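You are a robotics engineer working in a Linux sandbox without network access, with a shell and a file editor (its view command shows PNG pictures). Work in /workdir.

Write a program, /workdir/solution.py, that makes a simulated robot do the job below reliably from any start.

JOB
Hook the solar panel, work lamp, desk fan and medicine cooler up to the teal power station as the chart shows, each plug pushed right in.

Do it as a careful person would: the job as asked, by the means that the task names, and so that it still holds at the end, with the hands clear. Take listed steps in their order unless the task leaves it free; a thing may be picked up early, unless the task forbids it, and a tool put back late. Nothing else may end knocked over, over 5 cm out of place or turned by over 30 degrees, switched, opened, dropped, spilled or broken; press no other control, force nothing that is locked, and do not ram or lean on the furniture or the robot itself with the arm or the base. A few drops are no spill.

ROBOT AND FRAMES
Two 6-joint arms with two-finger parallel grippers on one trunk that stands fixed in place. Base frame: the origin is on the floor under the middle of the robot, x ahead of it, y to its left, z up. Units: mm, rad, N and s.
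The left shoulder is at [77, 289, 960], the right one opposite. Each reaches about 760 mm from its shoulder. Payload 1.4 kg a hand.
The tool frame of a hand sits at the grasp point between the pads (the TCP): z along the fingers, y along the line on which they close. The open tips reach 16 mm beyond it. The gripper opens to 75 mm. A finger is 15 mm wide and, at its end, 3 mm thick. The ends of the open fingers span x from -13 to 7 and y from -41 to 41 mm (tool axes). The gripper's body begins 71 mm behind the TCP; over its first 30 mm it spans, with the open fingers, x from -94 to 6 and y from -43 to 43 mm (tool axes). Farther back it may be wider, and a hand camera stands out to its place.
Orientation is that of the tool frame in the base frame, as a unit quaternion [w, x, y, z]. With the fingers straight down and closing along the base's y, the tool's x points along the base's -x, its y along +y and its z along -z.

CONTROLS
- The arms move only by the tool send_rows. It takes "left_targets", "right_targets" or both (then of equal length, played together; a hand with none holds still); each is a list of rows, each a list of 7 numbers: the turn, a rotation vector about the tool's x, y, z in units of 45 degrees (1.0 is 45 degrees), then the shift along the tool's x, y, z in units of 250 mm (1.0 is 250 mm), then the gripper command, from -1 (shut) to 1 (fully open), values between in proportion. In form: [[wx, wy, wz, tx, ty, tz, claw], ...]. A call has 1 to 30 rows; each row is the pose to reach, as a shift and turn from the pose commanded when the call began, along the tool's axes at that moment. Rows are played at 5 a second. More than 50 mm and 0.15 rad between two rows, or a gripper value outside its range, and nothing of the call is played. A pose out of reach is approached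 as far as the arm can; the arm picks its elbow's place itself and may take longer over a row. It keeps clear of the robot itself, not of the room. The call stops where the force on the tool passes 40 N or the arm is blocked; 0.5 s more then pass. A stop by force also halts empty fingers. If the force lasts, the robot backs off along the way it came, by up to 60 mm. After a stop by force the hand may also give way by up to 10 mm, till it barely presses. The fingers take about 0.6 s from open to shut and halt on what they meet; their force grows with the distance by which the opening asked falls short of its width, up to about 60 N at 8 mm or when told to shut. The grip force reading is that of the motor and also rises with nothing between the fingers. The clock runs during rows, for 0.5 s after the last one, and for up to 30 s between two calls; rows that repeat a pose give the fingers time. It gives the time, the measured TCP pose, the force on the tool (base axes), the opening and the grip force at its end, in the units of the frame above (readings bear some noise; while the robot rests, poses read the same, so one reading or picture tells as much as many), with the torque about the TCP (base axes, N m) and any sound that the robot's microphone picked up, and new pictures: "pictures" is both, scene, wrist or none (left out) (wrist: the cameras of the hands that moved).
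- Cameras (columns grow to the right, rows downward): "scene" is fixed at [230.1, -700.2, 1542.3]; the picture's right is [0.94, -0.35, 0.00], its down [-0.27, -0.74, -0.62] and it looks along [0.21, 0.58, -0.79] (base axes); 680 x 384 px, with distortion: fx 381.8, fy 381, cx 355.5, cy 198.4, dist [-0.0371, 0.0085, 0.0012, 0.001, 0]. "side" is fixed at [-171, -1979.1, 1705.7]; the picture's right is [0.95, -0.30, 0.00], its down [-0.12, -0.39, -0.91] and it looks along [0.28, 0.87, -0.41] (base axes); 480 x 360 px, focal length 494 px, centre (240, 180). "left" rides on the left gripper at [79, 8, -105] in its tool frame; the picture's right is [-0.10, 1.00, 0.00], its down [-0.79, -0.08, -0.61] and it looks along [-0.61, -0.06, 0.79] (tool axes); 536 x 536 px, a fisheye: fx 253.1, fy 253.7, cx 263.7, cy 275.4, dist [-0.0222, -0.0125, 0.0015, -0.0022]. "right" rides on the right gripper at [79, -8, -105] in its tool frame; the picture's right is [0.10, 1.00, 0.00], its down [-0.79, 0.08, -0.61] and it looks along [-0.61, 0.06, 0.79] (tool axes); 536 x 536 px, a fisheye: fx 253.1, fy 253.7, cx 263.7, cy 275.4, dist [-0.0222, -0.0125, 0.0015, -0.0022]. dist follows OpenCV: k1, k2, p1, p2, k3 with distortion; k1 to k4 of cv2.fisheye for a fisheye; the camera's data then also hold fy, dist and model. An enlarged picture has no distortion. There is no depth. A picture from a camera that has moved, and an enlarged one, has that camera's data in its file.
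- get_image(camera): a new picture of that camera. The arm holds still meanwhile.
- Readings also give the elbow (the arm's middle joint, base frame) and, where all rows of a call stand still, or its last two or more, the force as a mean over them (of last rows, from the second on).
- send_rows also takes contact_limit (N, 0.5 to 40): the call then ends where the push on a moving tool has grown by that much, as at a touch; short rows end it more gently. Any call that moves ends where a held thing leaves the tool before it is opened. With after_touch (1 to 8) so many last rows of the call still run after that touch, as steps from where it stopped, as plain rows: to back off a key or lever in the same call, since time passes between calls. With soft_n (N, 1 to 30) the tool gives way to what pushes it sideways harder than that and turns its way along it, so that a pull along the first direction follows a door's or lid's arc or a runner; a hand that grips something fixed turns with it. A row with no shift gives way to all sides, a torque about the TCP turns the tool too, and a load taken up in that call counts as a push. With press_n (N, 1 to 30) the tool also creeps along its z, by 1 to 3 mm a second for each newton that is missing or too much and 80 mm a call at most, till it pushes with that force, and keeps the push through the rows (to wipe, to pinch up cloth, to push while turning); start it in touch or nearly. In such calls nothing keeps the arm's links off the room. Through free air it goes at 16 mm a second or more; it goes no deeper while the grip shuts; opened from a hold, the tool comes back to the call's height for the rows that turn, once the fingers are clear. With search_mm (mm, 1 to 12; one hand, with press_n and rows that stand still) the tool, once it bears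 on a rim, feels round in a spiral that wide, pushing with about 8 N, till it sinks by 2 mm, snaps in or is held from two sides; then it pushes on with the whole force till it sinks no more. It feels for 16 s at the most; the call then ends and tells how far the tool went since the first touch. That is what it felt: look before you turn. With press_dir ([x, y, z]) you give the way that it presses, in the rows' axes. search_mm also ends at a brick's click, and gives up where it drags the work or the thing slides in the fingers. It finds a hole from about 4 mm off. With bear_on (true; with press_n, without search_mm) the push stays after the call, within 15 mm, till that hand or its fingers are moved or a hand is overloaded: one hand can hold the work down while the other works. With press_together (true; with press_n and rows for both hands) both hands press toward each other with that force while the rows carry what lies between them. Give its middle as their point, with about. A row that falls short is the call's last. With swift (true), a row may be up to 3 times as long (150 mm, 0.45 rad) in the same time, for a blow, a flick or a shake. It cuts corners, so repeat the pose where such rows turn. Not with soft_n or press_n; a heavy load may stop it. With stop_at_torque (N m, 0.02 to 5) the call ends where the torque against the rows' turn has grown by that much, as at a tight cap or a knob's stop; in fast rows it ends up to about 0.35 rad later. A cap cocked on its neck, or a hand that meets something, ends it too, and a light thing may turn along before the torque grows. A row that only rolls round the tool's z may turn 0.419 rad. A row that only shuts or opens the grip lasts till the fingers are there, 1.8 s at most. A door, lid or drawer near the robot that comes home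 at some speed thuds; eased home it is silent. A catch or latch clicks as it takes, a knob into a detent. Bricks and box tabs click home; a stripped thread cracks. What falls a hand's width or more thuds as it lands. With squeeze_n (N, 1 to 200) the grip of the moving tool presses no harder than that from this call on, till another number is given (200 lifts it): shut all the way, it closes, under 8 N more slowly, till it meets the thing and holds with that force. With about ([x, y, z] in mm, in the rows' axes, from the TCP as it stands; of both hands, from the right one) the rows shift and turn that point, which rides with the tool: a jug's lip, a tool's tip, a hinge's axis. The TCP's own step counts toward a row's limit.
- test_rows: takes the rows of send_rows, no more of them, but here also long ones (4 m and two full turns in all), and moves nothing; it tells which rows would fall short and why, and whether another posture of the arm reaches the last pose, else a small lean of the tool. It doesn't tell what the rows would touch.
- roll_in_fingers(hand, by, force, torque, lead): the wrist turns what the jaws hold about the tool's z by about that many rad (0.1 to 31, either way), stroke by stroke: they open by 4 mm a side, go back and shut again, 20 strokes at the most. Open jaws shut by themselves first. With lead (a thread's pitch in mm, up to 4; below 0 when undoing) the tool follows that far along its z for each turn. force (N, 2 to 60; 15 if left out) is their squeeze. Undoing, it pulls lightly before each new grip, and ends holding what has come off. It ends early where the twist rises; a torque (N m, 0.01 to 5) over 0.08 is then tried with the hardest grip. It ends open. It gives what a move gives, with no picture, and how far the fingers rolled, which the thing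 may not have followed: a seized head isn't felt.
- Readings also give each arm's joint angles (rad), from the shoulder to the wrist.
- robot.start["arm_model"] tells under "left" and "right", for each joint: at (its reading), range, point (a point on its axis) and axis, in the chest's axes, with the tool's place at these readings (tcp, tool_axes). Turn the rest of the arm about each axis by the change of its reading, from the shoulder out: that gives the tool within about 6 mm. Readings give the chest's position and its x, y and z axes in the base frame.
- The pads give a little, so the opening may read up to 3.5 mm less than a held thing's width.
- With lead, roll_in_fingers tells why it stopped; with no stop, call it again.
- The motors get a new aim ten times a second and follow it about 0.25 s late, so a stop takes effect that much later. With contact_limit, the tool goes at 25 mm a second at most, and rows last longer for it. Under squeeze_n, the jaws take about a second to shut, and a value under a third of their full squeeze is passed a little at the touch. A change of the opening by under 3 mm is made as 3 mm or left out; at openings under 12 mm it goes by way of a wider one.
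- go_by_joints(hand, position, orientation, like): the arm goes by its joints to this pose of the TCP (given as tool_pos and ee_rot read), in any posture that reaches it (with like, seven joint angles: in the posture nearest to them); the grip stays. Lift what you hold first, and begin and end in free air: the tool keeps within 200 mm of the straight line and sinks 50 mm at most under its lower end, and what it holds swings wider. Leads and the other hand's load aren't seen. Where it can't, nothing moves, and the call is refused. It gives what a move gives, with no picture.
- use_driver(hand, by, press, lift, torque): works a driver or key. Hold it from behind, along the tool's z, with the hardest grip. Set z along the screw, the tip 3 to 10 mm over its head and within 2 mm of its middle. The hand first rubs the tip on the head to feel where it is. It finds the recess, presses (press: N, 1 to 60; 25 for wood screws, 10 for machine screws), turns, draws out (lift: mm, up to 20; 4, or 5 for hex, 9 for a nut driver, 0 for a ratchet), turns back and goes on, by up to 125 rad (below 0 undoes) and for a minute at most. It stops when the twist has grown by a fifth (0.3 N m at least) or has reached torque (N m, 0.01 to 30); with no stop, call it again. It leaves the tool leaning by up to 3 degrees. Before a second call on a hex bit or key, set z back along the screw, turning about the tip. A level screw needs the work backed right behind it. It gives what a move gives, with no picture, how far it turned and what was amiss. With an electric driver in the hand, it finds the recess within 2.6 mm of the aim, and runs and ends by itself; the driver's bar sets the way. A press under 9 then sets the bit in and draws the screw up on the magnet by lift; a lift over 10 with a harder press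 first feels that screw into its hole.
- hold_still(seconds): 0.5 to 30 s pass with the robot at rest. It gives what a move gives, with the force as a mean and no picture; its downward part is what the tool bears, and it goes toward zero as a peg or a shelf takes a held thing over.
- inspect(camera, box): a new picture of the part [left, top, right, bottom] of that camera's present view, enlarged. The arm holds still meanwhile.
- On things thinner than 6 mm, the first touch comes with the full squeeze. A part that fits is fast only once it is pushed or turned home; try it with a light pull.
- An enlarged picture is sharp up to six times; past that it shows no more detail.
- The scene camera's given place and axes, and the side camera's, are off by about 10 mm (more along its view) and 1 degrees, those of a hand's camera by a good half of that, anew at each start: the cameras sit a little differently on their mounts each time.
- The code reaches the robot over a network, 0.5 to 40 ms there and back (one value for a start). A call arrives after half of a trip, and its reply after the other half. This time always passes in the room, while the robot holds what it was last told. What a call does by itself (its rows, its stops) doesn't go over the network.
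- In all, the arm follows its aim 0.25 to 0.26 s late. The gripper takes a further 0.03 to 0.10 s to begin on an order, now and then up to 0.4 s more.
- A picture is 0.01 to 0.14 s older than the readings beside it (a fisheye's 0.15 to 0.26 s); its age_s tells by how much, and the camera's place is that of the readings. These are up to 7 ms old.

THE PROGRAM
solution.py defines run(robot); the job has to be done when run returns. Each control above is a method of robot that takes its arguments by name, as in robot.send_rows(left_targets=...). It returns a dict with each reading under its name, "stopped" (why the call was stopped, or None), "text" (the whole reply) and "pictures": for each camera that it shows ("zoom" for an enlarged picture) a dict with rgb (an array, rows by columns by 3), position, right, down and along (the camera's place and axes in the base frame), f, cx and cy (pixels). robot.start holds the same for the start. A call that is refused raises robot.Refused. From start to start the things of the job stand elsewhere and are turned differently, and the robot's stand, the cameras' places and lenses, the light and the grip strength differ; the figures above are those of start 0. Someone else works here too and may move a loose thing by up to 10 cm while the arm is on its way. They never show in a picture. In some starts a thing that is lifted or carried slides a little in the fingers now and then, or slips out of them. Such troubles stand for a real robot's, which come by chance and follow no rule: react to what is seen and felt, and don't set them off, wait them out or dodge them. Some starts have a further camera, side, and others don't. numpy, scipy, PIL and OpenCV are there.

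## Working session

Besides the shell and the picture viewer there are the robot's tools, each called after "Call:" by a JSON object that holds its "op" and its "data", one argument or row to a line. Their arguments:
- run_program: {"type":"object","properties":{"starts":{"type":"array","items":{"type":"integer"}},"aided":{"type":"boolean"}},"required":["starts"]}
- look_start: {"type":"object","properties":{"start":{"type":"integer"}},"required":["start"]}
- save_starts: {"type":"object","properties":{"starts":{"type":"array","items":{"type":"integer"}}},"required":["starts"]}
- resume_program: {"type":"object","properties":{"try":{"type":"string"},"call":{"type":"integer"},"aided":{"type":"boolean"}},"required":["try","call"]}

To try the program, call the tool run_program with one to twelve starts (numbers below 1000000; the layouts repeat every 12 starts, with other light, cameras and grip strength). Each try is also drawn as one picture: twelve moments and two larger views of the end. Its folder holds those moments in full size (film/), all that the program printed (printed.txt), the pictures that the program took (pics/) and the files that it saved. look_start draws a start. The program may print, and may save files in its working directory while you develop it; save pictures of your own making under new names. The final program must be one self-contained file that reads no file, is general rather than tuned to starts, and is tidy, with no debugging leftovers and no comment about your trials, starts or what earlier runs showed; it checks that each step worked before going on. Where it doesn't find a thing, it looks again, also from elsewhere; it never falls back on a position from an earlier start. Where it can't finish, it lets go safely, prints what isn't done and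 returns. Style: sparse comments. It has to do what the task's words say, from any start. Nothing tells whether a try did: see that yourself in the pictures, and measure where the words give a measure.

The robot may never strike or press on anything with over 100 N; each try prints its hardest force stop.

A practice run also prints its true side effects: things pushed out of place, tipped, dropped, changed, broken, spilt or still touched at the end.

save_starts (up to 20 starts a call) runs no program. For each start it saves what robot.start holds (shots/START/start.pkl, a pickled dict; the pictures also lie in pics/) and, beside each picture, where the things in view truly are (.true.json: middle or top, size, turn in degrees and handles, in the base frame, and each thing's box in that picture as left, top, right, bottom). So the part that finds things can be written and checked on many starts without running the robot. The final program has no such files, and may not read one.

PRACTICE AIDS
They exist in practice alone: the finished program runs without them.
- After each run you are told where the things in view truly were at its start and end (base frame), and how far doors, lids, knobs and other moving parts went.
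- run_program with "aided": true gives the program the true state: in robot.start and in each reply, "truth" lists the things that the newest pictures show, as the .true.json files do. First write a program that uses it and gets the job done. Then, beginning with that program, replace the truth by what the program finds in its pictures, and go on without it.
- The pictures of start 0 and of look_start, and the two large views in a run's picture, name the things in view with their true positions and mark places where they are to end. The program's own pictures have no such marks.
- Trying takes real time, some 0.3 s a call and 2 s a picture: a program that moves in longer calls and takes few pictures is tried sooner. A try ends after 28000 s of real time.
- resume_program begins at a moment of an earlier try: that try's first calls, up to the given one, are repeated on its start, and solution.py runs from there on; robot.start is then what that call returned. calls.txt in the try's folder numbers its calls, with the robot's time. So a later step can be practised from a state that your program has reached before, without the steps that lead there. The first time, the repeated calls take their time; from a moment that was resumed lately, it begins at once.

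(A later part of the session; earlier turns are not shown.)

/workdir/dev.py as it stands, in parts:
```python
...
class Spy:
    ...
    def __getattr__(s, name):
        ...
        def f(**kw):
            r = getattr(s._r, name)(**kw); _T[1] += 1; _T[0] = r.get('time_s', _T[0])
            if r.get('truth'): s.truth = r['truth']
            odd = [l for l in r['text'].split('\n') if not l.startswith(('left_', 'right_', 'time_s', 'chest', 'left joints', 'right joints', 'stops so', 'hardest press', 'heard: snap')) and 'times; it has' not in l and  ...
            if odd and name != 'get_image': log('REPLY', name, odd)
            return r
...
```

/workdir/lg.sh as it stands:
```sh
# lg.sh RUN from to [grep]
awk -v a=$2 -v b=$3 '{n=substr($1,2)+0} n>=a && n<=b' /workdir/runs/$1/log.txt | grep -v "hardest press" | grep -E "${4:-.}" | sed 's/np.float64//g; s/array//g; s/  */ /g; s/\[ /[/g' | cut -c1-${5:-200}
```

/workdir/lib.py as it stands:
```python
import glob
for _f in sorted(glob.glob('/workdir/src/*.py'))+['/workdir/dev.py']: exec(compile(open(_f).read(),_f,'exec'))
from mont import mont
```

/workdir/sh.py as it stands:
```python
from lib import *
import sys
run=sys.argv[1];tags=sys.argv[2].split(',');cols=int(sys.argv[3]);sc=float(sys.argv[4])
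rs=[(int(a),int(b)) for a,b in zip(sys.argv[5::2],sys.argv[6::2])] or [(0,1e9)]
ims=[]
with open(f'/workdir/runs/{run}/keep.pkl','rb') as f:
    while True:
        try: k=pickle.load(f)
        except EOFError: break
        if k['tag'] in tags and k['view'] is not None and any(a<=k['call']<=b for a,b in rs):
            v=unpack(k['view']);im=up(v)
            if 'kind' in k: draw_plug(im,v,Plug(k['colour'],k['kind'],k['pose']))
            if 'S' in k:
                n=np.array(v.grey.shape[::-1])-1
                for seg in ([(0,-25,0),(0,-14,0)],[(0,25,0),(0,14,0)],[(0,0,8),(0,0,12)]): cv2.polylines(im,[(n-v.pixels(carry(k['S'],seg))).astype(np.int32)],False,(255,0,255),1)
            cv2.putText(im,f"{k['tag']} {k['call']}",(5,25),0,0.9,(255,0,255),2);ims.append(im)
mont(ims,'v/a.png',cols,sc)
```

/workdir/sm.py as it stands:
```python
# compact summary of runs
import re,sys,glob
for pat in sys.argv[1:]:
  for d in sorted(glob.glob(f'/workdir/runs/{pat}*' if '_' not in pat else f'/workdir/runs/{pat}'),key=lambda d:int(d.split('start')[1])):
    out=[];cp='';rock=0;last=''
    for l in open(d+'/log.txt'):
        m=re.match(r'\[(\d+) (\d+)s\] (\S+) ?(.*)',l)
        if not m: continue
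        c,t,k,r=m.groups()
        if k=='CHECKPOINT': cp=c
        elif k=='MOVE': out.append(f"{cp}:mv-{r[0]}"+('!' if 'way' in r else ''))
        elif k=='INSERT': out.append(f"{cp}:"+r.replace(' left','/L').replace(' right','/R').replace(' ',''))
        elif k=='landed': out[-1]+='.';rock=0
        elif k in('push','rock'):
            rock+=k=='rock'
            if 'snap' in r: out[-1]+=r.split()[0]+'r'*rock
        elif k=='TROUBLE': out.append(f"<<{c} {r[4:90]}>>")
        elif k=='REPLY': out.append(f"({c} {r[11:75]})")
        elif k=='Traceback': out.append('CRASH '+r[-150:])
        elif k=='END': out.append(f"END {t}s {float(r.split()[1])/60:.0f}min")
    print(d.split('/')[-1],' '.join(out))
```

```bash
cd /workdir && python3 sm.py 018
```

```text
018_start0 62:mv-y 86:SOLAROUT/L.24rrr 130:SOLARIN/L.24 169:mv-r 192:12VIN/R.21 232:12VOUT/R.21 270:mv-w (286 'stopped in row 21 (left hand): the arm was blocked; the command) <<287 left arm was stopped in row 21 (left hand): the arm was blocked; the commanded pose is>> 290:mv-w (305 'stopped in row 21 (left hand): the arm was blocked; the command) <<306 left arm was stopped in row 21 (left hand): the arm was blocked; the commanded pose is>> (308 'stopped in row 6 (left hand): the arm was blocked; the commande) <<320 right arm was held up>> 320:mv-w (336 'stopped in row 21 (left hand): the arm was blocked; the command) <<337 left arm was stopped in row 21 (left hand): the arm was blocked; the commanded pose is>> (339 'stopped in row 6 (left hand): the arm was blocked; the commande) 340:mv-w 363:LAMP5V/L.15 (412 'stopped in row 20 (left hand): the arm was blocked; the command) <<413 left arm was stopped in row 20 (left hand): the arm was blocked; the commanded pose is>> 413:mv-b! 433:mv-w 453:USB1/L. <<489 left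 arm was held up>> 492:mv-w 513:USB1/L <<536 white plug has slid in the fingers>> 539:mv-w 558:USB1/L <<584 white plug has turned in the fingers>> CRASH ork self.connect(socket) ~~~~~~~~~~~~^^^^^^^^ File "solution.py", line 1403, in connect assert self.troubles < 8 #dev ^^^^^^^^^^^^^^^^^ AssertionError END 1175s 22min
018_start1 62:mv-y 86:SOLAROUT/L.24r 128:SOLARIN/L.15 164:mv-r 187:12VIN/R.18r 227:12VOUT/R.18r 265:mv-w 289:LAMP5V/L.15rrr 330:mv-b! 351:USB1/L.18r 389:mv-b 412:FAN5V/R.21rrrrr 457:USB2/R.24 END 974s 19min
018_start2 62:mv-y 84:SOLAROUT/L.18 125:SOLARIN/L.21 163:mv-r 186:12VIN/R.24 227:12VOUT/R.24 266:mv-w 291:LAMP5V/L.21 333:USB1/L.18 369:mv-b 393:FAN5V/R.21rrr 436:USB2/R.18 END 926s 18min
018_start4 (1 'head pan, tilt: [-0.005, 1.119]']) (2 'head pan, tilt: [-0.005, 1.119]']) (4 'head pan, tilt: [-0.005, 1.119]']) (6 'head pan, tilt: [-0.005, 1.119]']) (8 'head pan, tilt: [-0.005, 1.119]']) (10 'head pan, tilt: [-0.005, 1.119]']) (12 'head pan, tilt: [-0.005, 1.119]']) (14 'head pan, tilt: [-0.005, 1.119]']) (16 'head pan, tilt: [-0.005, 1.119]']) (18 'head pan, tilt: [-0.005, 1.119]']) (20 'head pan, tilt: [-0.005, 1.119]']) (22 'head pan, tilt: [-0.005, 1.119]']) (24 'head pan, tilt: [-0.005, 1.119]']) (26 'head pan, tilt: [-0.005, 1.119]']) (27 'head pan, tilt: [-0.005, 1.119]']) (29 'head pan, tilt: [-0.005, 1.119]']) (31 'head pan, tilt: [-0.005, 1.119]']) (33 'head pan, tilt: [-0.005, 1.119]']) (35 'head pan, tilt: [-0.005, 1.119]']) (37 'head pan, tilt: [-0.005, 1.119]']) (39 'head pan, tilt: [-0.005, 1.119]']) (41 'head pan, tilt: [-0.005, 1.119]']) (43 'head pan, tilt: [-0.005, 1.119]']) (45 'head pan, tilt: [-0.005, 1.119]']) (47 'head pan, tilt: [-0.005, 1.119]']) (49 'head pan, tilt: [-0.005, 1.119]']) (51 'head pan, tilt: [-0.005, 1.119]'])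 (52 'head pan, tilt: [-0.005, 1.119]']) (54 'head pan, tilt: [-0.005, 1.119]']) (56 'head pan, tilt: [-0.005, 1.119]']) (57 'head pan, tilt: [-0.005, 1.119]']) (59 'head pan, tilt: [-0.005, 1.119]']) (61 'head pan, tilt: [-0.005, 1.119]']) (63 'head pan, tilt: [-0.005, 1.119]']) (64 'head pan, tilt: [-0.005, 1.119]']) (66 'head pan, tilt: [-0.005, 1.119]']) (68 'head pan, tilt: [-0.005, 1.119]']) (69 'head pan, tilt: [-0.005, 1.119]']) (71 'head pan, tilt: [-0.005, 1.119]']) (73 'head pan, tilt: [-0.005, 1.119]']) (75 'head pan, tilt: [-0.005, 1.119]']) (76 'head pan, tilt: [-0.005, 1.119]']) 62:mv-y (78 'head pan, tilt: [-0.005, 1.119]']) (79 'head pan, tilt: [-0.005, 1.119]']) (80 'head pan, tilt: [-0.005, 1.119]']) (81 'head pan, tilt: [-0.005, 1.119]']) (82 'head pan, tilt: [-0.005, 1.119]']) (83 'head pan, tilt: [-0.005, 1.119]']) (84 'head pan, tilt: [-0.005, 1.119]']) (85 'head pan, tilt: [-0.005, 1.119]']) (86 'head pan, tilt: [-0.005, 1.119]']) (88 'head pan, tilt: [-0.005, 1.119]']) (90 'head pan, tilt: [-0.005, 1.119]']) (91 'head pan, tilt: [-0.005, 1.119]']) (93 'head pan, tilt: [-0.005, 1.119]']) (95 'head pan, tilt: [-0.005, 1.119]']) (97 'head pan, tilt: [-0.005, 1.119]']) (98 'head pan, tilt: [-0.005, 1.119]']) 85:SOLAROUT/L (100 'head pan, tilt: [-0.005, 1.119]']) (102 'head pan, tilt: [-0.005, 1.119]']) (104 'head pan, tilt: [-0.005, 1.119]']) (105 'head pan, tilt: [-0.005, 1.119]']) (106 'head pan, tilt: [-0.005, 1.119]']) (107 'head pan, tilt: [-0.005, 1.119]']) (108 'head pan, tilt: [-0.005, 1.119]']) (109 'head pan, tilt: [-0.005, 1.119]']) (111 'head pan, tilt: [-0.005, 1.119]']) (113 'head pan, tilt: [-0.005, 1.119]']) (114 'head pan, tilt: [-0.005, 1.119]']). (115 'head pan, tilt: [-0.005, 1.119]']) (116 'head pan, tilt: [-0.005, 1.119]']) (117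 'head pan, tilt: [-0.005, 1.119]']) (118 'head pan, tilt: [-0.005, 1.119]']) (119 'head pan, tilt: [-0.005, 1.119]']) (120 'head pan, tilt: [-0.005, 1.119]']) (121 'head pan, tilt: [-0.005, 1.119]']) (122 'head pan, tilt: [-0.005, 1.119]']) (123 'head pan, tilt: [-0.005, 1.119]']) (124 'head pan, tilt: [-0.005, 1.119]']) (126 'head pan, tilt: [-0.005, 1.119]']) (128 'head pan, tilt: [-0.005, 1.119]']) (129 'head pan, tilt: [-0.005, 1.119]']). (130 'head pan, tilt: [-0.005, 1.119]']) (131 'head pan, tilt: [-0.005, 1.119]']) (132 'head pan, tilt: [-0.005, 1.119]']) (133 'head pan, tilt: [-0.005, 1.119]']) (134 'head pan, tilt: [-0.005, 1.119]']) (135 'head pan, tilt: [-0.005, 1.119]']) (136 'head pan, tilt: [-0.005, 1.119]']) (137 'head pan, tilt: [-0.005, 1.119]']) (138 'head pan, tilt: [-0.005, 1.119]']) (140 'head pan, tilt: [-0.005, 1.119]']) (142 'head pan, tilt: [-0.005, 1.119]']) (143 'head pan, tilt: [-0.005, 1.119]']). (144 'head pan, tilt: [-0.005, 1.119]']) (145 'head pan, tilt: [-0.005, 1.119]']) (146 'head pan, tilt: [-0.005, 1.119]']) (147 'head pan, tilt: [-0.005, 1.119]']) (148 'head pan, tilt: [-0.005, 1.119]']) (149 'head pan, tilt: [-0.005, 1.119]']) (150 'head pan, tilt: [-0.005, 1.119]']) (151 'head pan, tilt: [-0.005, 1.119]']) (152 'head pan, tilt: [-0.005, 1.119]']) (153 'head pan, tilt: [-0.005, 1.119]']) (155 'head pan, tilt: [-0.005, 1.119]']) (157 'head pan, tilt: [-0.005, 1.119]']) (158 'head pan, tilt: [-0.005, 1.119]']). (159 'head pan, tilt: [-0.005, 1.119]']) (160 'head pan, tilt: [-0.005, 1.119]']) (161 'head pan, tilt: [-0.005, 1.119]']) (162 'head pan, tilt: [-0.005, 1.119]']) (163 'head pan, tilt: [-0.005, 1.119]']) (164 'head pan, tilt: [-0.005, 1.119]']) (165 'head pan, tilt: [-0.005, 1.119]']) (166 'head pan, tilt: [-0.005, 1.119]'])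 (167 'head pan, tilt: [-0.005, 1.119]']) (168 'head pan, tilt: [-0.005, 1.119]']) <<168 yellow plug did not go into SOLAR OUT>> (169 'head pan, tilt: [-0.005, 1.119]']) (170 'head pan, tilt: [-0.005, 1.119]']) (171 'head pan, tilt: [-0.005, 1.119]']) (172 'head pan, tilt: [-0.005, 1.119]']) (174 'head pan, tilt: [-0.005, 1.119]']) (176 'head pan, tilt: [-0.005, 1.119]']) (177 'head pan, tilt: [-0.005, 1.119]']) (179 'head pan, tilt: [-0.005, 1.119]']) (181 'head pan, tilt: [-0.005, 1.119]']) (183 'head pan, tilt: [-0.005, 1.119]']) (184 'head pan, tilt: [-0.005, 1.119]']) 171:SOLAROUT/L (186 'head pan, tilt: [-0.005, 1.119]']) (188 'head pan, tilt: [-0.005, 1.119]']) (190 'head pan, tilt: [-0.005, 1.119]']) (191 'head pan, tilt: [-0.005, 1.119]']) (192 'head pan, tilt: [-0.005, 1.119]']) (193 'head pan, tilt: [-0.005, 1.119]']) (194 'head pan, tilt: [-0.005, 1.119]']) (196 'head pan, tilt: [-0.005, 1.119]']) (198 'head pan, tilt: [-0.005, 1.119]']) (199 'head pan, tilt: [-0.005, 1.119]']). (200 'head pan, tilt: [-0.005, 1.119]']) (201 'head pan, tilt: [-0.005, 1.119]']) (202 'head pan, tilt: [-0.005, 1.119]']) (203 'head pan, tilt: [-0.005, 1.119]']) (204 'head pan, tilt: [-0.005, 1.119]']) (205 'head pan, tilt: [-0.005, 1.119]']) (206 'head pan, tilt: [-0.005, 1.119]']) (207 'head pan, tilt: [-0.005, 1.119]']) (208 'head pan, tilt: [-0.005, 1.119]']) (209 'head pan, tilt: [-0.005, 1.119]']) (210 'head pan, tilt: [-0.005, 1.119]']) (211 'head pan, tilt: [-0.005, 1.119]']) (213 'head pan, tilt: [-0.005, 1.119]']) (215 'head pan, tilt: [-0.005, 1.119]']) (216 'head pan, tilt: [-0.005, 1.119]']). (217 'head pan, tilt: [-0.005, 1.119]']) (218 'head pan, tilt: [-0.005, 1.119]']) (219 'head pan, tilt: [-0.005, 1.119]']) (220 'head pan, tilt: [-0.005, 1.119]']) (221 'head pan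, tilt: [-0.005, 1.119]']) (222 'head pan, tilt: [-0.005, 1.119]']) (223 'head pan, tilt: [-0.005, 1.119]']) (224 'head pan, tilt: [-0.005, 1.119]']) (225 'head pan, tilt: [-0.005, 1.119]']) (226 'head pan, tilt: [-0.005, 1.119]']) (227 'head pan, tilt: [-0.005, 1.119]']) (228 'head pan, tilt: [-0.005, 1.119]']) (230 'head pan, tilt: [-0.005, 1.119]']) (232 'head pan, tilt: [-0.005, 1.119]']) (233 'head pan, tilt: [-0.005, 1.119]']). (234 'head pan, tilt: [-0.005, 1.119]']) (235 'head pan, tilt: [-0.005, 1.119]']) (236 'head pan, tilt: [-0.005, 1.119]']) (237 'head pan, tilt: [-0.005, 1.119]']) (238 'head pan, tilt: [-0.005, 1.119]']) (239 'head pan, tilt: [-0.005, 1.119]']) (240 'head pan, tilt: [-0.005, 1.119]']) (241 'head pan, tilt: [-0.005, 1.119]']) (242 'head pan, tilt: [-0.005, 1.119]']) (243 'head pan, tilt: [-0.005, 1.119]']) (244 'head pan, tilt: [-0.005, 1.119]']) (245 'head pan, tilt: [-0.005, 1.119]']) (247 'head pan, tilt: [-0.005, 1.119]']) (249 'head pan, tilt: [-0.005, 1.119]']) (250 'head pan, tilt: [-0.005, 1.119]']). (251 'head pan, tilt: [-0.005, 1.119]']) (252 'head pan, tilt: [-0.005, 1.119]']) (253 'head pan, tilt: [-0.005, 1.119]']) (254 'head pan, tilt: [-0.005, 1.119]']) (255 'head pan, tilt: [-0.005, 1.119]']) (256 'head pan, tilt: [-0.005, 1.119]']) (257 'head pan, tilt: [-0.005, 1.119]']) (258 'head pan, tilt: [-0.005, 1.119]']) (259 'head pan, tilt: [-0.005, 1.119]']) (260 'head pan, tilt: [-0.005, 1.119]']) <<260 yellow plug did not go into SOLAR OUT>> (261 'head pan, tilt: [-0.005, 1.119]']) (262 'head pan, tilt: [-0.005, 1.119]']) (263 'head pan, tilt: [-0.005, 1.119]']) (264 'head pan, tilt: [-0.005, 1.119]']) (266 'head pan, tilt: [-0.005, 1.119]']) (268 'head pan, tilt: [-0.005, 1.119]']) (269 'head pan, tilt: [-0.005, 1.119]']) (271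 'head pan, tilt: [-0.005, 1.119]']) (273 'head pan, tilt: [-0.005, 1.119]']) (275 'head pan, tilt: [-0.005, 1.119]']) (276 'head pan, tilt: [-0.005, 1.119]']) 263:mv-y (278 'head pan, tilt: [-0.005, 1.119]']) (279 'head pan, tilt: [-0.005, 1.119]']) (280 'head pan, tilt: [-0.005, 1.119]']) (281 'head pan, tilt: [-0.005, 1.119]']) (282 'head pan, tilt: [-0.005, 1.119]']) (283 'head pan, tilt: [-0.005, 1.119]']) (284 'head pan, tilt: [-0.005, 1.119]']) (285 'head pan, tilt: [-0.005, 1.119]']) (286 'head pan, tilt: [-0.005, 1.119]']) (288 'head pan, tilt: [-0.005, 1.119]']) (290 'head pan, tilt: [-0.005, 1.119]']) (291 'head pan, tilt: [-0.005, 1.119]']) (293 'head pan, tilt: [-0.005, 1.119]']) (295 'head pan, tilt: [-0.005, 1.119]']) (297 'head pan, tilt: [-0.005, 1.119]']) (298 'head pan, tilt: [-0.005, 1.119]']) 285:SOLAROUT/L (300 'head pan, tilt: [-0.005, 1.119]']) (302 'head pan, tilt: [-0.005, 1.119]']) (304 'head pan, tilt: [-0.005, 1.119]']) (305 'head pan, tilt: [-0.005, 1.119]']) (306 'head pan, tilt: [-0.005, 1.119]']) (307 'head pan, tilt: [-0.005, 1.119]']) (308 'head pan, tilt: [-0.005, 1.119]']) (309 'head pan, tilt: [-0.005, 1.119]']) (311 'head pan, tilt: [-0.005, 1.119]']) <<312 yellow plug has turned in the fingers>> (313 'head pan, tilt: [-0.005, 1.119]']) (314 'head pan, tilt: [-0.005, 1.119]']) (315 'head pan, tilt: [-0.005, 1.119]']) (316 'head pan, tilt: [-0.005, 1.119]']) (318 'head pan, tilt: [-0.005, 1.119]']) (320 'head pan, tilt: [-0.005, 1.119]']) (321 'head pan, tilt: [-0.005, 1.119]']) (323 'head pan, tilt: [-0.005, 1.119]']) (325 'head pan, tilt: [-0.005, 1.119]']) (327 'head pan, tilt: [-0.005, 1.119]']) (328 'head pan, tilt: [-0.005, 1.119]']) 315:SOLAROUT/L (330 'head pan, tilt: [-0.005, 1.119]']) (332 'head pan, tilt: [-0.005, 1.119]'])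 (334 'head pan, tilt: [-0.005, 1.119]']) (335 'head pan, tilt: [-0.005, 1.119]']) (336 'head pan, tilt: [-0.005, 1.119]']) (337 'head pan, tilt: [-0.005, 1.119]']) (338 'head pan, tilt: [-0.005, 1.119]']) (340 'head pan, tilt: [-0.005, 1.119]']) (342 'head pan, tilt: [-0.005, 1.119]']) (343 'head pan, tilt: [-0.005, 1.119]']). (344 'head pan, tilt: [-0.005, 1.119]']) (345 'head pan, tilt: [-0.005, 1.119]']) (346 'head pan, tilt: [-0.005, 1.119]']) (347 'head pan, tilt: [-0.005, 1.119]']) (348 'head pan, tilt: [-0.005, 1.119]']) (349 'head pan, tilt: [-0.005, 1.119]']) (350 'head pan, tilt: [-0.005, 1.119]']) (351 'head pan, tilt: [-0.005, 1.119]']) (352 'head pan, tilt: [-0.005, 1.119]']) (353 'head pan, tilt: [-0.005, 1.119]']) (354 'head pan, tilt: [-0.005, 1.119]']) (355 'head pan, tilt: [-0.005, 1.119]']) (357 'head pan, tilt: [-0.005, 1.119]']) (359 'head pan, tilt: [-0.005, 1.119]']) (360 'head pan, tilt: [-0.005, 1.119]']). (361 'head pan, tilt: [-0.005, 1.119]']) (362 'head pan, tilt: [-0.005, 1.119]']) (363 'head pan, tilt: [-0.005, 1.119]']) (364 'head pan, tilt: [-0.005, 1.119]']) (365 'head pan, tilt: [-0.005, 1.119]']) (366 'head pan, tilt: [-0.005, 1.119]']) (367 'head pan, tilt: [-0.005, 1.119]']) (368 'head pan, tilt: [-0.005, 1.119]']) (369 'head pan, tilt: [-0.005, 1.119]']) (370 'head pan, tilt: [-0.005, 1.119]']) (371 'head pan, tilt: [-0.005, 1.119]']) (373 'head pan, tilt: [-0.005, 1.119]']) (375 'head pan, tilt: [-0.005, 1.119]']) (376 'head pan, tilt: [-0.005, 1.119]']). (377 'head pan, tilt: [-0.005, 1.119]']) (378 'head pan, tilt: [-0.005, 1.119]']) (379 'head pan, tilt: [-0.005, 1.119]']) (380 'head pan, tilt: [-0.005, 1.119]']) (381 'head pan, tilt: [-0.005, 1.119]']) (382 'head pan, tilt: [-0.005, 1.119]']) (383 'head pan, tilt: [-0.005, 1.119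]']) (384 'head pan, tilt: [-0.005, 1.119]']) (385 'head pan, tilt: [-0.005, 1.119]']) (386 'head pan, tilt: [-0.005, 1.119]']) (387 'head pan, tilt: [-0.005, 1.119]']) (388 'head pan, tilt: [-0.005, 1.119]']) (390 'head pan, tilt: [-0.005, 1.119]']) (392 'head pan, tilt: [-0.005, 1.119]']) (393 'head pan, tilt: [-0.005, 1.119]']). (394 'head pan, tilt: [-0.005, 1.119]']) (395 'head pan, tilt: [-0.005, 1.119]']) (396 'head pan, tilt: [-0.005, 1.119]']) (397 'head pan, tilt: [-0.005, 1.119]']) (398 'head pan, tilt: [-0.005, 1.119]']) (399 'head pan, tilt: [-0.005, 1.119]']) (400 'head pan, tilt: [-0.005, 1.119]']) (401 'head pan, tilt: [-0.005, 1.119]']) (402 'head pan, tilt: [-0.005, 1.119]']) (403 'head pan, tilt: [-0.005, 1.119]']) (404 'head pan, tilt: [-0.005, 1.119]']) (405 'head pan, tilt: [-0.005, 1.119]']) <<405 yellow plug did not go into SOLAR OUT>> (406 'head pan, tilt: [-0.005, 1.119]']) (407 'head pan, tilt: [-0.005, 1.119]']) (408 'head pan, tilt: [-0.005, 1.119]']) (409 'head pan, tilt: [-0.005, 1.119]']) (411 'head pan, tilt: [-0.005, 1.119]']) (413 'head pan, tilt: [-0.005, 1.119]']) (414 'head pan, tilt: [-0.005, 1.119]']) (416 'head pan, tilt: [-0.005, 1.119]']) (418 'head pan, tilt: [-0.005, 1.119]']) (420 'head pan, tilt: [-0.005, 1.119]']) (421 'head pan, tilt: [-0.005, 1.119]']) 408:mv-y (423 'head pan, tilt: [-0.005, 1.119]']) (424 'head pan, tilt: [-0.005, 1.119]']) (425 'head pan, tilt: [-0.005, 1.119]']) (426 'head pan, tilt: [-0.005, 1.119]']) (427 'head pan, tilt: [-0.005, 1.119]']) (428 'head pan, tilt: [-0.005, 1.119]']) (429 'head pan, tilt: [-0.005, 1.119]']) (430 'head pan, tilt: [-0.005, 1.119]']) (431 'head pan, tilt: [-0.005, 1.119]']) (433 'head pan, tilt: [-0.005, 1.119]']) (435 'head pan, tilt: [-0.005, 1.119]']) (436 'head pan, tilt: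 [-0.005, 1.119]']) (438 'head pan, tilt: [-0.005, 1.119]']) (440 'head pan, tilt: [-0.005, 1.119]']) (442 'head pan, tilt: [-0.005, 1.119]']) (443 'head pan, tilt: [-0.005, 1.119]']) 430:SOLAROUT/L (445 'head pan, tilt: [-0.005, 1.119]']) (447 'head pan, tilt: [-0.005, 1.119]']) (449 'head pan, tilt: [-0.005, 1.119]']) (450 'head pan, tilt: [-0.005, 1.119]']) (451 'head pan, tilt: [-0.005, 1.119]']) (452 'head pan, tilt: [-0.005, 1.119]']) (453 'head pan, tilt: [-0.005, 1.119]']) (455 'head pan, tilt: [-0.005, 1.119]']) (457 'head pan, tilt: [-0.005, 1.119]']) (458 'head pan, tilt: [-0.005, 1.119]']). (459 'head pan, tilt: [-0.005, 1.119]']) (460 'head pan, tilt: [-0.005, 1.119]']) (461 'head pan, tilt: [-0.005, 1.119]']) (462 'head pan, tilt: [-0.005, 1.119]']) (463 'head pan, tilt: [-0.005, 1.119]']) (464 'head pan, tilt: [-0.005, 1.119]']) (465 'head pan, tilt: [-0.005, 1.119]']) (466 'head pan, tilt: [-0.005, 1.119]']) (467 'head pan, tilt: [-0.005, 1.119]']) (468 'head pan, tilt: [-0.005, 1.119]']) (469 'head pan, tilt: [-0.005, 1.119]']) (471 'head pan, tilt: [-0.005, 1.119]']) (473 'head pan, tilt: [-0.005, 1.119]']) (474 'head pan, tilt: [-0.005, 1.119]']). (475 'head pan, tilt: [-0.005, 1.119]']) (476 'head pan, tilt: [-0.005, 1.119]']) (477 'head pan, tilt: [-0.005, 1.119]']) (478 'head pan, tilt: [-0.005, 1.119]']) (479 'head pan, tilt: [-0.005, 1.119]']) (480 'head pan, tilt: [-0.005, 1.119]']) (481 'head pan, tilt: [-0.005, 1.119]']) (482 'head pan, tilt: [-0.005, 1.119]']) (483 'head pan, tilt: [-0.005, 1.119]']) (484 'head pan, tilt: [-0.005, 1.119]']) (485 'head pan, tilt: [-0.005, 1.119]']) (486 'head pan, tilt: [-0.005, 1.119]']) (487 'head pan, tilt: [-0.005, 1.119]']) (489 'head pan, tilt: [-0.005, 1.119]']) (491 'head pan, tilt: [-0.005, 1.119]']) (492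 'head pan, tilt: [-0.005, 1.119]']). (493 'head pan, tilt: [-0.005, 1.119]']) (494 'head pan, tilt: [-0.005, 1.119]']) (495 'head pan, tilt: [-0.005, 1.119]']) (496 'head pan, tilt: [-0.005, 1.119]']) (497 'head pan, tilt: [-0.005, 1.119]']) (498 'head pan, tilt: [-0.005, 1.119]']) (499 'head pan, tilt: [-0.005, 1.119]']) (500 'head pan, tilt: [-0.005, 1.119]']) (501 'head pan, tilt: [-0.005, 1.119]']) (502 'head pan, tilt: [-0.005, 1.119]']) (503 'head pan, tilt: [-0.005, 1.119]']) (504 'head pan, tilt: [-0.005, 1.119]']) (505 'head pan, tilt: [-0.005, 1.119]']) (506 'head pan, tilt: [-0.005, 1.119]']) (507 'head pan, tilt: [-0.005, 1.119]']) (508 'head pan, tilt: [-0.005, 1.119]']) (510 'head pan, tilt: [-0.005, 1.119]']) (512 'head pan, tilt: [-0.005, 1.119]']) (513 'head pan, tilt: [-0.005, 1.119]']). (514 'head pan, tilt: [-0.005, 1.119]']) (515 'head pan, tilt: [-0.005, 1.119]']) (516 'head pan, tilt: [-0.005, 1.119]']) (517 'head pan, tilt: [-0.005, 1.119]']) (518 'head pan, tilt: [-0.005, 1.119]']) (519 'head pan, tilt: [-0.005, 1.119]']) (520 'head pan, tilt: [-0.005, 1.119]']) (521 'head pan, tilt: [-0.005, 1.119]']) (522 'head pan, tilt: [-0.005, 1.119]']) (523 'head pan, tilt: [-0.005, 1.119]']) (524 'head pan, tilt: [-0.005, 1.119]']) (525 'head pan, tilt: [-0.005, 1.119]']) (526 'head pan, tilt: [-0.005, 1.119]']) <<526 yellow plug did not go into SOLAR OUT>> (527 'head pan, tilt: [-0.005, 1.119]']) (528 'head pan, tilt: [-0.005, 1.119]']) (529 'head pan, tilt: [-0.005, 1.119]']) (530 'head pan, tilt: [-0.005, 1.119]']) (532 'head pan, tilt: [-0.005, 1.119]']) (534 'head pan, tilt: [-0.005, 1.119]']) (535 'head pan, tilt: [-0.005, 1.119]']) (537 'head pan, tilt: [-0.005, 1.119]']) (539 'head pan, tilt: [-0.005, 1.119]']) (541 'head pan, tilt: [-0.005, 1.119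]']) (542 'head pan, tilt: [-0.005, 1.119]']) 529:SOLARIN/L (544 'head pan, tilt: [-0.005, 1.119]']) (546 'head pan, tilt: [-0.005, 1.119]']) (548 'head pan, tilt: [-0.005, 1.119]']) (549 'head pan, tilt: [-0.005, 1.119]']) (550 'head pan, tilt: [-0.005, 1.119]']) (551 'head pan, tilt: [-0.005, 1.119]']) (552 'head pan, tilt: [-0.005, 1.119]']) (554 'head pan, tilt: [-0.005, 1.119]']) (556 'head pan, tilt: [-0.005, 1.119]']) (557 'head pan, tilt: [-0.005, 1.119]']). (558 'head pan, tilt: [-0.005, 1.119]']) (559 'head pan, tilt: [-0.005, 1.119]']) (560 'head pan, tilt: [-0.005, 1.119]']) (561 'head pan, tilt: [-0.005, 1.119]']) (562 'head pan, tilt: [-0.005, 1.119]']) (563 'head pan, tilt: [-0.005, 1.119]']) (564 'head pan, tilt: [-0.005, 1.119]']) (565 'head pan, tilt: [-0.005, 1.119]']) (566 'head pan, tilt: [-0.005, 1.119]']) (567 'head pan, tilt: [-0.005, 1.119]']) (568 'head pan, tilt: [-0.005, 1.119]']) (569 'head pan, tilt: [-0.005, 1.119]']) (571 'head pan, tilt: [-0.005, 1.119]']) (573 'head pan, tilt: [-0.005, 1.119]']) (574 'head pan, tilt: [-0.005, 1.119]']). (575 'head pan, tilt: [-0.005, 1.119]']) (576 'head pan, tilt: [-0.005, 1.119]']) (577 'head pan, tilt: [-0.005, 1.119]']) (578 'head pan, tilt: [-0.005, 1.119]']) (579 'head pan, tilt: [-0.005, 1.119]']) (580 'head pan, tilt: [-0.005, 1.119]']) (581 'head pan, tilt: [-0.005, 1.119]']) (582 'head pan, tilt: [-0.005, 1.119]']) (583 'head pan, tilt: [-0.005, 1.119]']) (584 'head pan, tilt: [-0.005, 1.119]']) (585 'head pan, tilt: [-0.005, 1.119]']) (587 'head pan, tilt: [-0.005, 1.119]']) (589 'head pan, tilt: [-0.005, 1.119]']) (590 'head pan, tilt: [-0.005, 1.119]']). (591 'head pan, tilt: [-0.005, 1.119]']) (592 'head pan, tilt: [-0.005, 1.119]']) (593 'head pan, tilt: [-0.005, 1.119]']) (594 'head pan,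 tilt: [-0.005, 1.119]']) (595 'head pan, tilt: [-0.005, 1.119]']) (596 'head pan, tilt: [-0.005, 1.119]']) (597 'head pan, tilt: [-0.005, 1.119]']) (598 'head pan, tilt: [-0.005, 1.119]']) (599 'head pan, tilt: [-0.005, 1.119]']) (600 'head pan, tilt: [-0.005, 1.119]']) (601 'head pan, tilt: [-0.005, 1.119]']) (603 'head pan, tilt: [-0.005, 1.119]']) (605 'head pan, tilt: [-0.005, 1.119]']) (606 'head pan, tilt: [-0.005, 1.119]']). (607 'head pan, tilt: [-0.005, 1.119]']) (608 'head pan, tilt: [-0.005, 1.119]']) (609 'head pan, tilt: [-0.005, 1.119]']) (610 'head pan, tilt: [-0.005, 1.119]']) (611 'head pan, tilt: [-0.005, 1.119]']) (612 'head pan, tilt: [-0.005, 1.119]']) (613 'head pan, tilt: [-0.005, 1.119]']) (614 'head pan, tilt: [-0.005, 1.119]']) (615 'head pan, tilt: [-0.005, 1.119]']) <<615 yellow plug did not go into SOLAR IN>> (616 'head pan, tilt: [-0.005, 1.119]']) (617 'head pan, tilt: [-0.005, 1.119]']) (618 'head pan, tilt: [-0.005, 1.119]']) (619 'head pan, tilt: [-0.005, 1.119]']) (621 'head pan, tilt: [-0.005, 1.119]']) (623 'head pan, tilt: [-0.005, 1.119]']) (624 'head pan, tilt: [-0.005, 1.119]']) (626 'head pan, tilt: [-0.005, 1.119]']) (628 'head pan, tilt: [-0.005, 1.119]']) (630 'head pan, tilt: [-0.005, 1.119]']) (631 'head pan, tilt: [-0.005, 1.119]']) 618:mv-y (633 'head pan, tilt: [-0.005, 1.119]']) (634 'head pan, tilt: [-0.005, 1.119]']) (635 'head pan, tilt: [-0.005, 1.119]']) (636 'head pan, tilt: [-0.005, 1.119]']) (637 'head pan, tilt: [-0.005, 1.119]']) (638 'head pan, tilt: [-0.005, 1.119]']) (639 'head pan, tilt: [-0.005, 1.119]']) (640 'head pan, tilt: [-0.005, 1.119]']) (641 'head pan, tilt: [-0.005, 1.119]']) (642 'head pan, tilt: [-0.005, 1.119]']) (643 'head pan, tilt: [-0.005, 1.119]']) (645 'head pan, tilt: [-0.005, 1.119]'])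 (647 'head pan, tilt: [-0.005, 1.119]']) (648 'head pan, tilt: [-0.005, 1.119]']) (650 'head pan, tilt: [-0.005, 1.119]']) (652 'head pan, tilt: [-0.005, 1.119]']) (654 'head pan, tilt: [-0.005, 1.119]']) 641:mv-y (656 'head pan, tilt: [-0.005, 1.119]']) (657 'head pan, tilt: [-0.005, 1.119]']) (658 'head pan, tilt: [-0.005, 1.119]']) (659 'head pan, tilt: [-0.005, 1.119]']) (660 'head pan, tilt: [-0.005, 1.119]']) (661 'head pan, tilt: [-0.005, 1.119]']) (662 'head pan, tilt: [-0.005, 1.119]']) (663 'head pan, tilt: [-0.005, 1.119]']) (664 'head pan, tilt: [-0.005, 1.119]']) (665 'head pan, tilt: [-0.005, 1.119]']) (666 'head pan, tilt: [-0.005, 1.119]']) (668 'head pan, tilt: [-0.005, 1.119]']) (670 'head pan, tilt: [-0.005, 1.119]']) (671 'head pan, tilt: [-0.005, 1.119]']) (673 'head pan, tilt: [-0.005, 1.119]']) (675 'head pan, tilt: [-0.005, 1.119]']) (677 'head pan, tilt: [-0.005, 1.119]']) (678 'head pan, tilt: [-0.005, 1.119]']) 665:SOLARIN/L (680 'head pan, tilt: [-0.005, 1.119]']) (682 'head pan, tilt: [-0.005, 1.119]']) (684 'head pan, tilt: [-0.005, 1.119]']) (685 'head pan, tilt: [-0.005, 1.119]']) (686 'head pan, tilt: [-0.005, 1.119]']) (687 'head pan, tilt: [-0.005, 1.119]']) (688 'head pan, tilt: [-0.005, 1.119]']) (690 'head pan, tilt: [-0.005, 1.119]']) (692 'head pan, tilt: [-0.005, 1.119]']) (693 'head pan, tilt: [-0.005, 1.119]']). (694 'head pan, tilt: [-0.005, 1.119]']) (695 'head pan, tilt: [-0.005, 1.119]']) (696 'head pan, tilt: [-0.005, 1.119]']) (697 'head pan, tilt: [-0.005, 1.119]']) (698 'head pan, tilt: [-0.005, 1.119]']) (699 'head pan, tilt: [-0.005, 1.119]']) (700 'head pan, tilt: [-0.005, 1.119]']) (701 'head pan, tilt: [-0.005, 1.119]']) (702 'head pan, tilt: [-0.005, 1.119]']) (703 'head pan, tilt: [-0.005, 1.119]']) (704 'head pan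, tilt: [-0.005, 1.119]']) (706 'head pan, tilt: [-0.005, 1.119]']) (708 'head pan, tilt: [-0.005, 1.119]']) (709 'head pan, tilt: [-0.005, 1.119]']). (710 'head pan, tilt: [-0.005, 1.119]']) (711 'head pan, tilt: [-0.005, 1.119]']) (712 'head pan, tilt: [-0.005, 1.119]']) (713 'head pan, tilt: [-0.005, 1.119]']) (714 'head pan, tilt: [-0.005, 1.119]']) (715 'head pan, tilt: [-0.005, 1.119]']) (716 'head pan, tilt: [-0.005, 1.119]']) (717 'head pan, tilt: [-0.005, 1.119]']) (718 'head pan, tilt: [-0.005, 1.119]']) (719 'head pan, tilt: [-0.005, 1.119]']) (720 'head pan, tilt: [-0.005, 1.119]']) <<721 yellow plug has turned in the fingers>> (722 'head pan, tilt: [-0.005, 1.119]']) (723 'head pan, tilt: [-0.005, 1.119]']) (724 'head pan, tilt: [-0.005, 1.119]']) (725 'head pan, tilt: [-0.005, 1.119]']) (727 'head pan, tilt: [-0.005, 1.119]']) (729 'head pan, tilt: [-0.005, 1.119]']) (730 'head pan, tilt: [-0.005, 1.119]']) (732 'head pan, tilt: [-0.005, 1.119]']) (734 'head pan, tilt: [-0.005, 1.119]']) (736 'head pan, tilt: [-0.005, 1.119]']) (737 'head pan, tilt: [-0.005, 1.119]']) 724:mv-y (739 'head pan, tilt: [-0.005, 1.119]']) (740 'head pan, tilt: [-0.005, 1.119]']) (741 'head pan, tilt: [-0.005, 1.119]']) (742 'head pan, tilt: [-0.005, 1.119]']) (743 'head pan, tilt: [-0.005, 1.119]']) (744 'head pan, tilt: [-0.005, 1.119]']) (745 'head pan, tilt: [-0.005, 1.119]']) (746 'head pan, tilt: [-0.005, 1.119]']) (747 'head pan, tilt: [-0.005, 1.119]']) (749 'head pan, tilt: [-0.005, 1.119]']) (751 'head pan, tilt: [-0.005, 1.119]']) (752 'head pan, tilt: [-0.005, 1.119]']) (754 'head pan, tilt: [-0.005, 1.119]']) (756 'head pan, tilt: [-0.005, 1.119]']) (758 'head pan, tilt: [-0.005, 1.119]']) (759 'head pan, tilt: [-0.005, 1.119]']) 746:SOLARIN/L (761 'head pan, tilt: [-0.005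, 1.119]']) (762 'head pan, tilt: [-0.005, 1.119]']) (764 'head pan, tilt: [-0.005, 1.119]']) (766 'head pan, tilt: [-0.005, 1.119]']) (767 'head pan, tilt: [-0.005, 1.119]']) (768 'head pan, tilt: [-0.005, 1.119]']) (769 'head pan, tilt: [-0.005, 1.119]']) (770 'head pan, tilt: [-0.005, 1.119]']) (772 'head pan, tilt: [-0.005, 1.119]']) (774 'head pan, tilt: [-0.005, 1.119]']) (775 'head pan, tilt: [-0.005, 1.119]']). (776 'head pan, tilt: [-0.005, 1.119]']) (777 'head pan, tilt: [-0.005, 1.119]']) (778 'head pan, tilt: [-0.005, 1.119]']) (779 'head pan, tilt: [-0.005, 1.119]']) (780 'head pan, tilt: [-0.005, 1.119]']) (781 'head pan, tilt: [-0.005, 1.119]']) (782 'head pan, tilt: [-0.005, 1.119]']) (783 'head pan, tilt: [-0.005, 1.119]']) (784 'head pan, tilt: [-0.005, 1.119]']) (785 'head pan, tilt: [-0.005, 1.119]']) (786 'head pan, tilt: [-0.005, 1.119]']) (787 'head pan, tilt: [-0.005, 1.119]']) (789 'head pan, tilt: [-0.005, 1.119]']) (791 'head pan, tilt: [-0.005, 1.119]']) (792 'head pan, tilt: [-0.005, 1.119]']). (793 'head pan, tilt: [-0.005, 1.119]']) (794 'head pan, tilt: [-0.005, 1.119]']) (795 'head pan, tilt: [-0.005, 1.119]']) (796 'head pan, tilt: [-0.005, 1.119]']) (797 'head pan, tilt: [-0.005, 1.119]']) (798 'head pan, tilt: [-0.005, 1.119]']) (799 'head pan, tilt: [-0.005, 1.119]'])24 (800 'head pan, tilt: [-0.005, 1.119]']) (801 'head pan, tilt: [-0.005, 1.119]']) (802 'head pan, tilt: [-0.005, 1.119]']) (803 'head pan, tilt: [-0.005, 1.119]']) (805 'head pan, tilt: [-0.005, 1.119]']) (807 'head pan, tilt: [-0.005, 1.119]']) (809 'head pan, tilt: [-0.005, 1.119]']) (810 'head pan, tilt: [-0.005, 1.119]']) (812 'head pan, tilt: [-0.005, 1.119]']) (814 'head pan, tilt: [-0.005, 1.119]']) (816 'head pan, tilt: [-0.005, 1.119]']) (817 'head pan, tilt: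 [-0.005, 1.119]']) 804:mv-r (819 'head pan, tilt: [-0.005, 1.119]']) (820 'head pan, tilt: [-0.005, 1.119]']) (821 'head pan, tilt: [-0.005, 1.119]']) (822 'head pan, tilt: [-0.005, 1.119]']) <<822 fingers did not close on the red plug alone>> (823 'head pan, tilt: [-0.005, 1.119]']) (824 'head pan, tilt: [-0.005, 1.119]']) CRASH ork self.connect(socket) ~~~~~~~~~~~~^^^^^^^^ File "solution.py", line 1403, in connect assert self.troubles < 8 #dev ^^^^^^^^^^^^^^^^^ AssertionError END 1525s 35min
018_start6 62:mv-y 85:SOLAROUT/L.15 123:SOLARIN/L.18 160:mv-r 184:12VIN/R..21r 241:12VOUT/R.. <<301 red plug has turned in the fingers>> 304:12VOUT/R.. <<356 red plug has turned in the fingers>> 359:mv-r 379:12VOUT/R..21r 434:mv-w 458:LAMP5V/R.15 497:mv-b! 517:USB1/L.18rrr 557:mv-b 580:FAN5V/R.15 618:USB2/R.18rrrr END 1263s 25min
018_start8 62:mv-y 88:SOLAROUT/L.21 <<149 oose yellow plug was found>> <<167 oose yellow plug was found>> <<183 oose yellow plug was found>> <<199 oose yellow plug was found>> <<215 oose yellow plug was found>> <<231 oose yellow plug was found>> <<247 oose yellow plug was found>> <<263 oose yellow plug was found>> CRASH ork self.connect(socket) ~~~~~~~~~~~~^^^^^^^^ File "solution.py", line 1403, in connect assert self.troubles < 8 #dev ^^^^^^^^^^^^^^^^^ AssertionError END 456s 7min
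```

View /workdir/runs/018_start1/film.png

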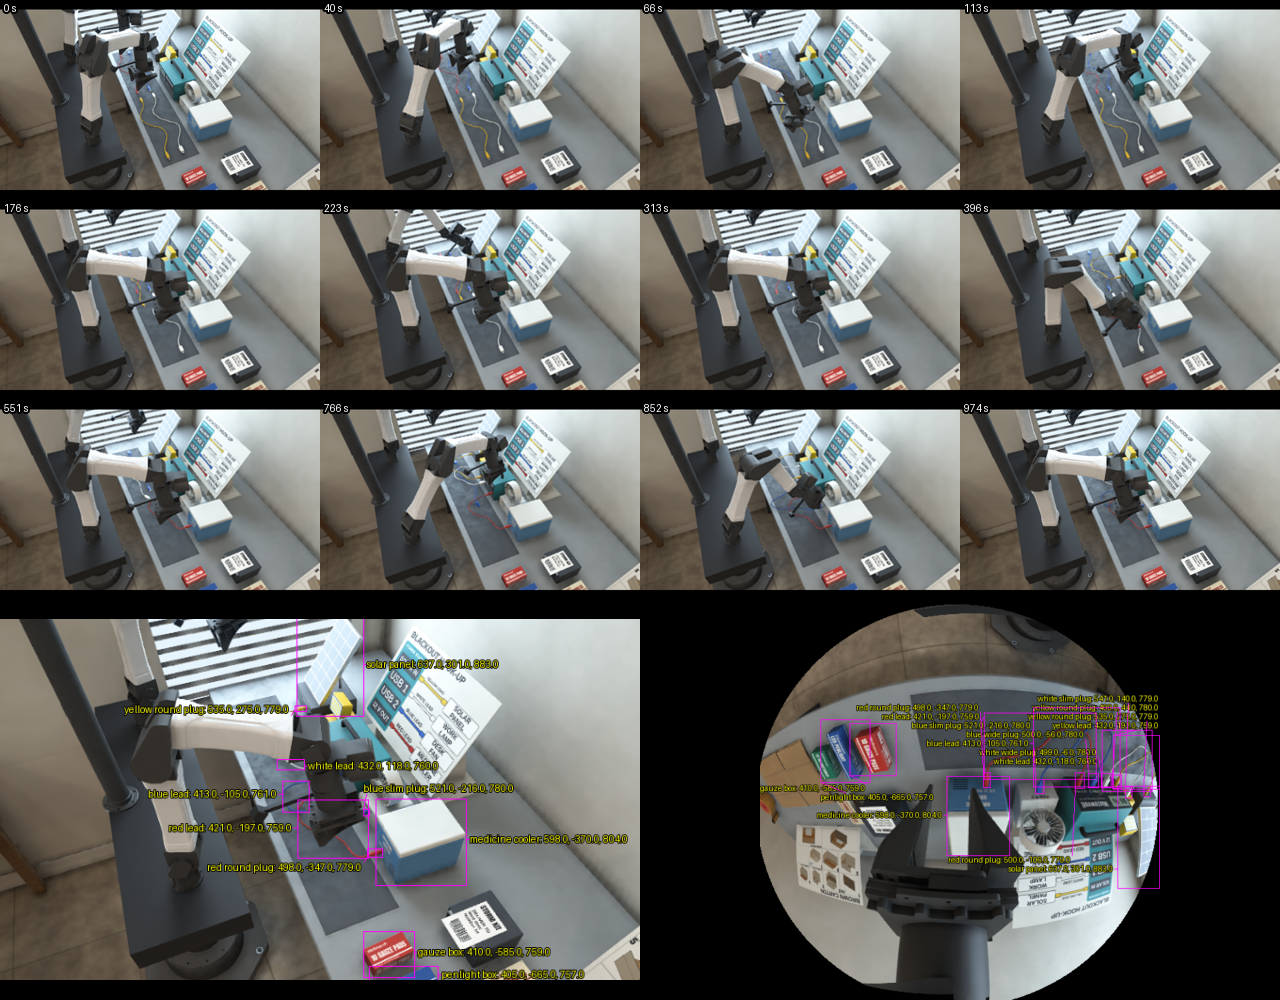

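```bash
cd /workdir && sed -i "s/'stops so', /'stops so', 'head pan', /" dev.py && sed -i '/head pan/d' runs/018_start4/log.txt && sed -i "s/    print(d.split('\/')\[-1\],' '.join(out))/    print(d.split('\/')[-1],' '.join(out)[:1300])/" sm.py && bash lg.sh 018_start4 85 168 . 130 | head -70
```

```text
[85 145s] CHECKPOINT SOLAR OUT
[96 168s] examine yellow [354. -60.] 0.99 -> [353.15 -60.47 748.55] -82 0.99 [('round', (0.88))] crowded
[99 174s] examine yellow [332. 348.] 0.99 -> [331.99 348.64 748.52] 90 1.0 [('round', (0.88))] 
[99 174s] INSERT SOLAR OUT left
[103 178s] ray SOLAR OUT 0.88
[103 178s] ray SOLAR OUT 0.8
[103 178s] measure SOLAR OUT [532.76 277.21 777.84] [1.58 1.56 0.34] 9.64 0.94
[106 187s] down [-2.21 0.33 -0.64] [0.04 0.64 0.11]
[107 188s] grip 11.6 [-1.25 -0.02 -0.88]
[110 196s] sight 0.89 [0.33 -0.09 -2.25 0. 1.56 -0.96]
[110 196s] follow -0.54 -0.88 0.97
[111 199s] rehearsal [-10.57 -0.42 -3.99]
[112 199s] sight 0.88 [-0.03 0.01 -0.03 -0. -0.03 -0.05]
[112 199s] follow -0.04 -0.07 0.95
[113 201s] rehearsal [-4.2 -0.48 1.89]
[114 204s] landed (0, 0) [2.16 -0.51 -0.16] [-0. -0.19 0.08] tilt 45.26 clear 9.36
[115 206s] push 6 [1.81 -1.68 -0.02] [-2.58 -0.62 -1.18] 
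[116 207s] push 9 [2.98 -1.82 -0.36] [-6.34 -0.82 0.68] 
[117 208s] push 12 [3.72 -1.89 -0.62] [-9.81 -1.4 1.79] 
[118 209s] push 15 [4.75 -1.83 -0.7 ] [-12.67 -1.98 5.41] 
[119 210s] push 18 [5.33 -1.33 -2.44] [-14.94 -1.97 6.64] 
[120 212s] push 21 [5.58 -1.37 -3.8 ] [-18.36 -3.22 9.06] 
[121 214s] rock 21 [6.02 -1.61 -5.83] [-16.52 -2.61 8.62] 
[125 220s] sight 0.88 [0.41 0.05 1.7 0. -4.51 0.06]
[125 220s] follow 0.19 0.65 0.95
[126 222s] rehearsal [-6.13 -1.37 1.09]
[127 222s] sight 0.88 [0.29 0.07 -0.06 -0. -0.11 0.07]
[127 222s] follow -0.18 -0.17 0.94
[128 225s] rehearsal [-6.54 -1.19 1.39]
[129 228s] landed (0, 1.0) [0.87 -2.06 1.25] [-0.12 0.02 -0.42] tilt 40.63 clear 9.57
[130 229s] push 6 [2.25 -3.6 3.01] [-3.57 -0.55 -0.52] 
[131 231s] push 9 [2.02 -3.42 2.76] [-8.6 -0.82 0.34] 
[132 233s] rock 9 [2.93 -2.49 1.06] [-7.46 -0.3 -0.77] 
[133 234s] push 12 [5.54 -1.98 0.95] [-10.67 -1.17 2.07] 
[134 236s] push 15 [6.01 -1.68 0.69] [-14.15 -2.34 4.07] 
[135 238s] rock 15 [7.06 -1.75 -1.39] [-13.03 -1.31 5.58] 
[139 244s] sight 0.88 [0.26 -0.11 -2.55 0. 6.74 0. ]
[139 244s] follow 4.82 -1.11 0.86
[140 247s] rehearsal [-6.66 -0.88 -0.12]
[141 247s] sight 0.87 [0.25 -0.05 -0.2 0. 0.26 0.07]
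[141 247s] follow 0.27 0.09 0.78
[142 249s] rehearsal [-6.34 0.37 -0.5 ]
[143 252s] landed (1.2, -0.5) [-5.55 1.46 -6.47] [0.28 1.58 -0.08] tilt 47.63 clear 10.61
[144 254s] push 6 [-6.16 -0.14 -6.81] [-3.51 -1.26 0.58] 
[145 255s] push 9 [-6.29 -0.28 -7.06] [-7.33 -1.35 1.52] 
[146 257s] rock 9 [-6.41 0.5 -7.43] [-7.46 -0.65 1.18] 
[147 258s] push 12 [-6.39 0.51 -7.54] [-9.78 -1.87 2.42] 
[148 261s] rock 12 [-6.3 -0.02 -9.17] [-9.97 -1.01 2.14] 
[149 262s] push 15 [-6.41 0.17 -10.07] [-11.47 -1.12 3.02] 
[150 265s] rock 15 [-6.38 1.13 -13.33] [-9.73 -1.48 1.75] 
[154 270s] sight 0.88 [0.2 -0.11 0.01 0. 0.1 -0.25]
[154 270s] follow -0.22 0.57 0.93
[155 272s] rehearsal [-8.05 -2.11 -0.96]
[156 272s] sight 0.88 [0.25 0.03 0.02 -0. -0.33 0.12]
[156 272s] follow 0.76 -1.8 0.75
[157 275s] rehearsal [-5.71 -1.81 -0.97]
[158 277s] landed (-1.2, -0.5) [-5.06 -2.03 -6.14] [0.01 1.54 -0.26] tilt 47.4 clear 11.03
[159 279s] push 6 [-5.76 -3.44 -6.51] [-5.53 -0.46 2.01] 
[160 280s] push 9 [-5.9 -3.06 -6.64] [-6.74 -1. 1.72] 
[161 283s] rock 9 [-6.02 -2.48 -6.98] [-6.59 -1. -0.65] 
[162 284s] push 12 [-5.84 -2.61 -7.19] [-8.23 -1.93 1.99] 
[163 287s] rock 12 [-5.98 -2.87 -8.56] [-9.73 -1.44 2.42] 
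[164 288s] push 15 [-6.03 -2.98 -9.48] [-10.89 -1.65 3.3 ] 
[165 290s] rock 15 [-5.88 -2.83 -12.75] [-8.52 -1.6 0.89] 
[168 296s] TROUBLE the yellow plug did not go into SOLAR OUT
```

```bash
cd /workdir && python3 sh.py 018_start4 own,face 4 0.5 85 145
```

```text
(no output)
```

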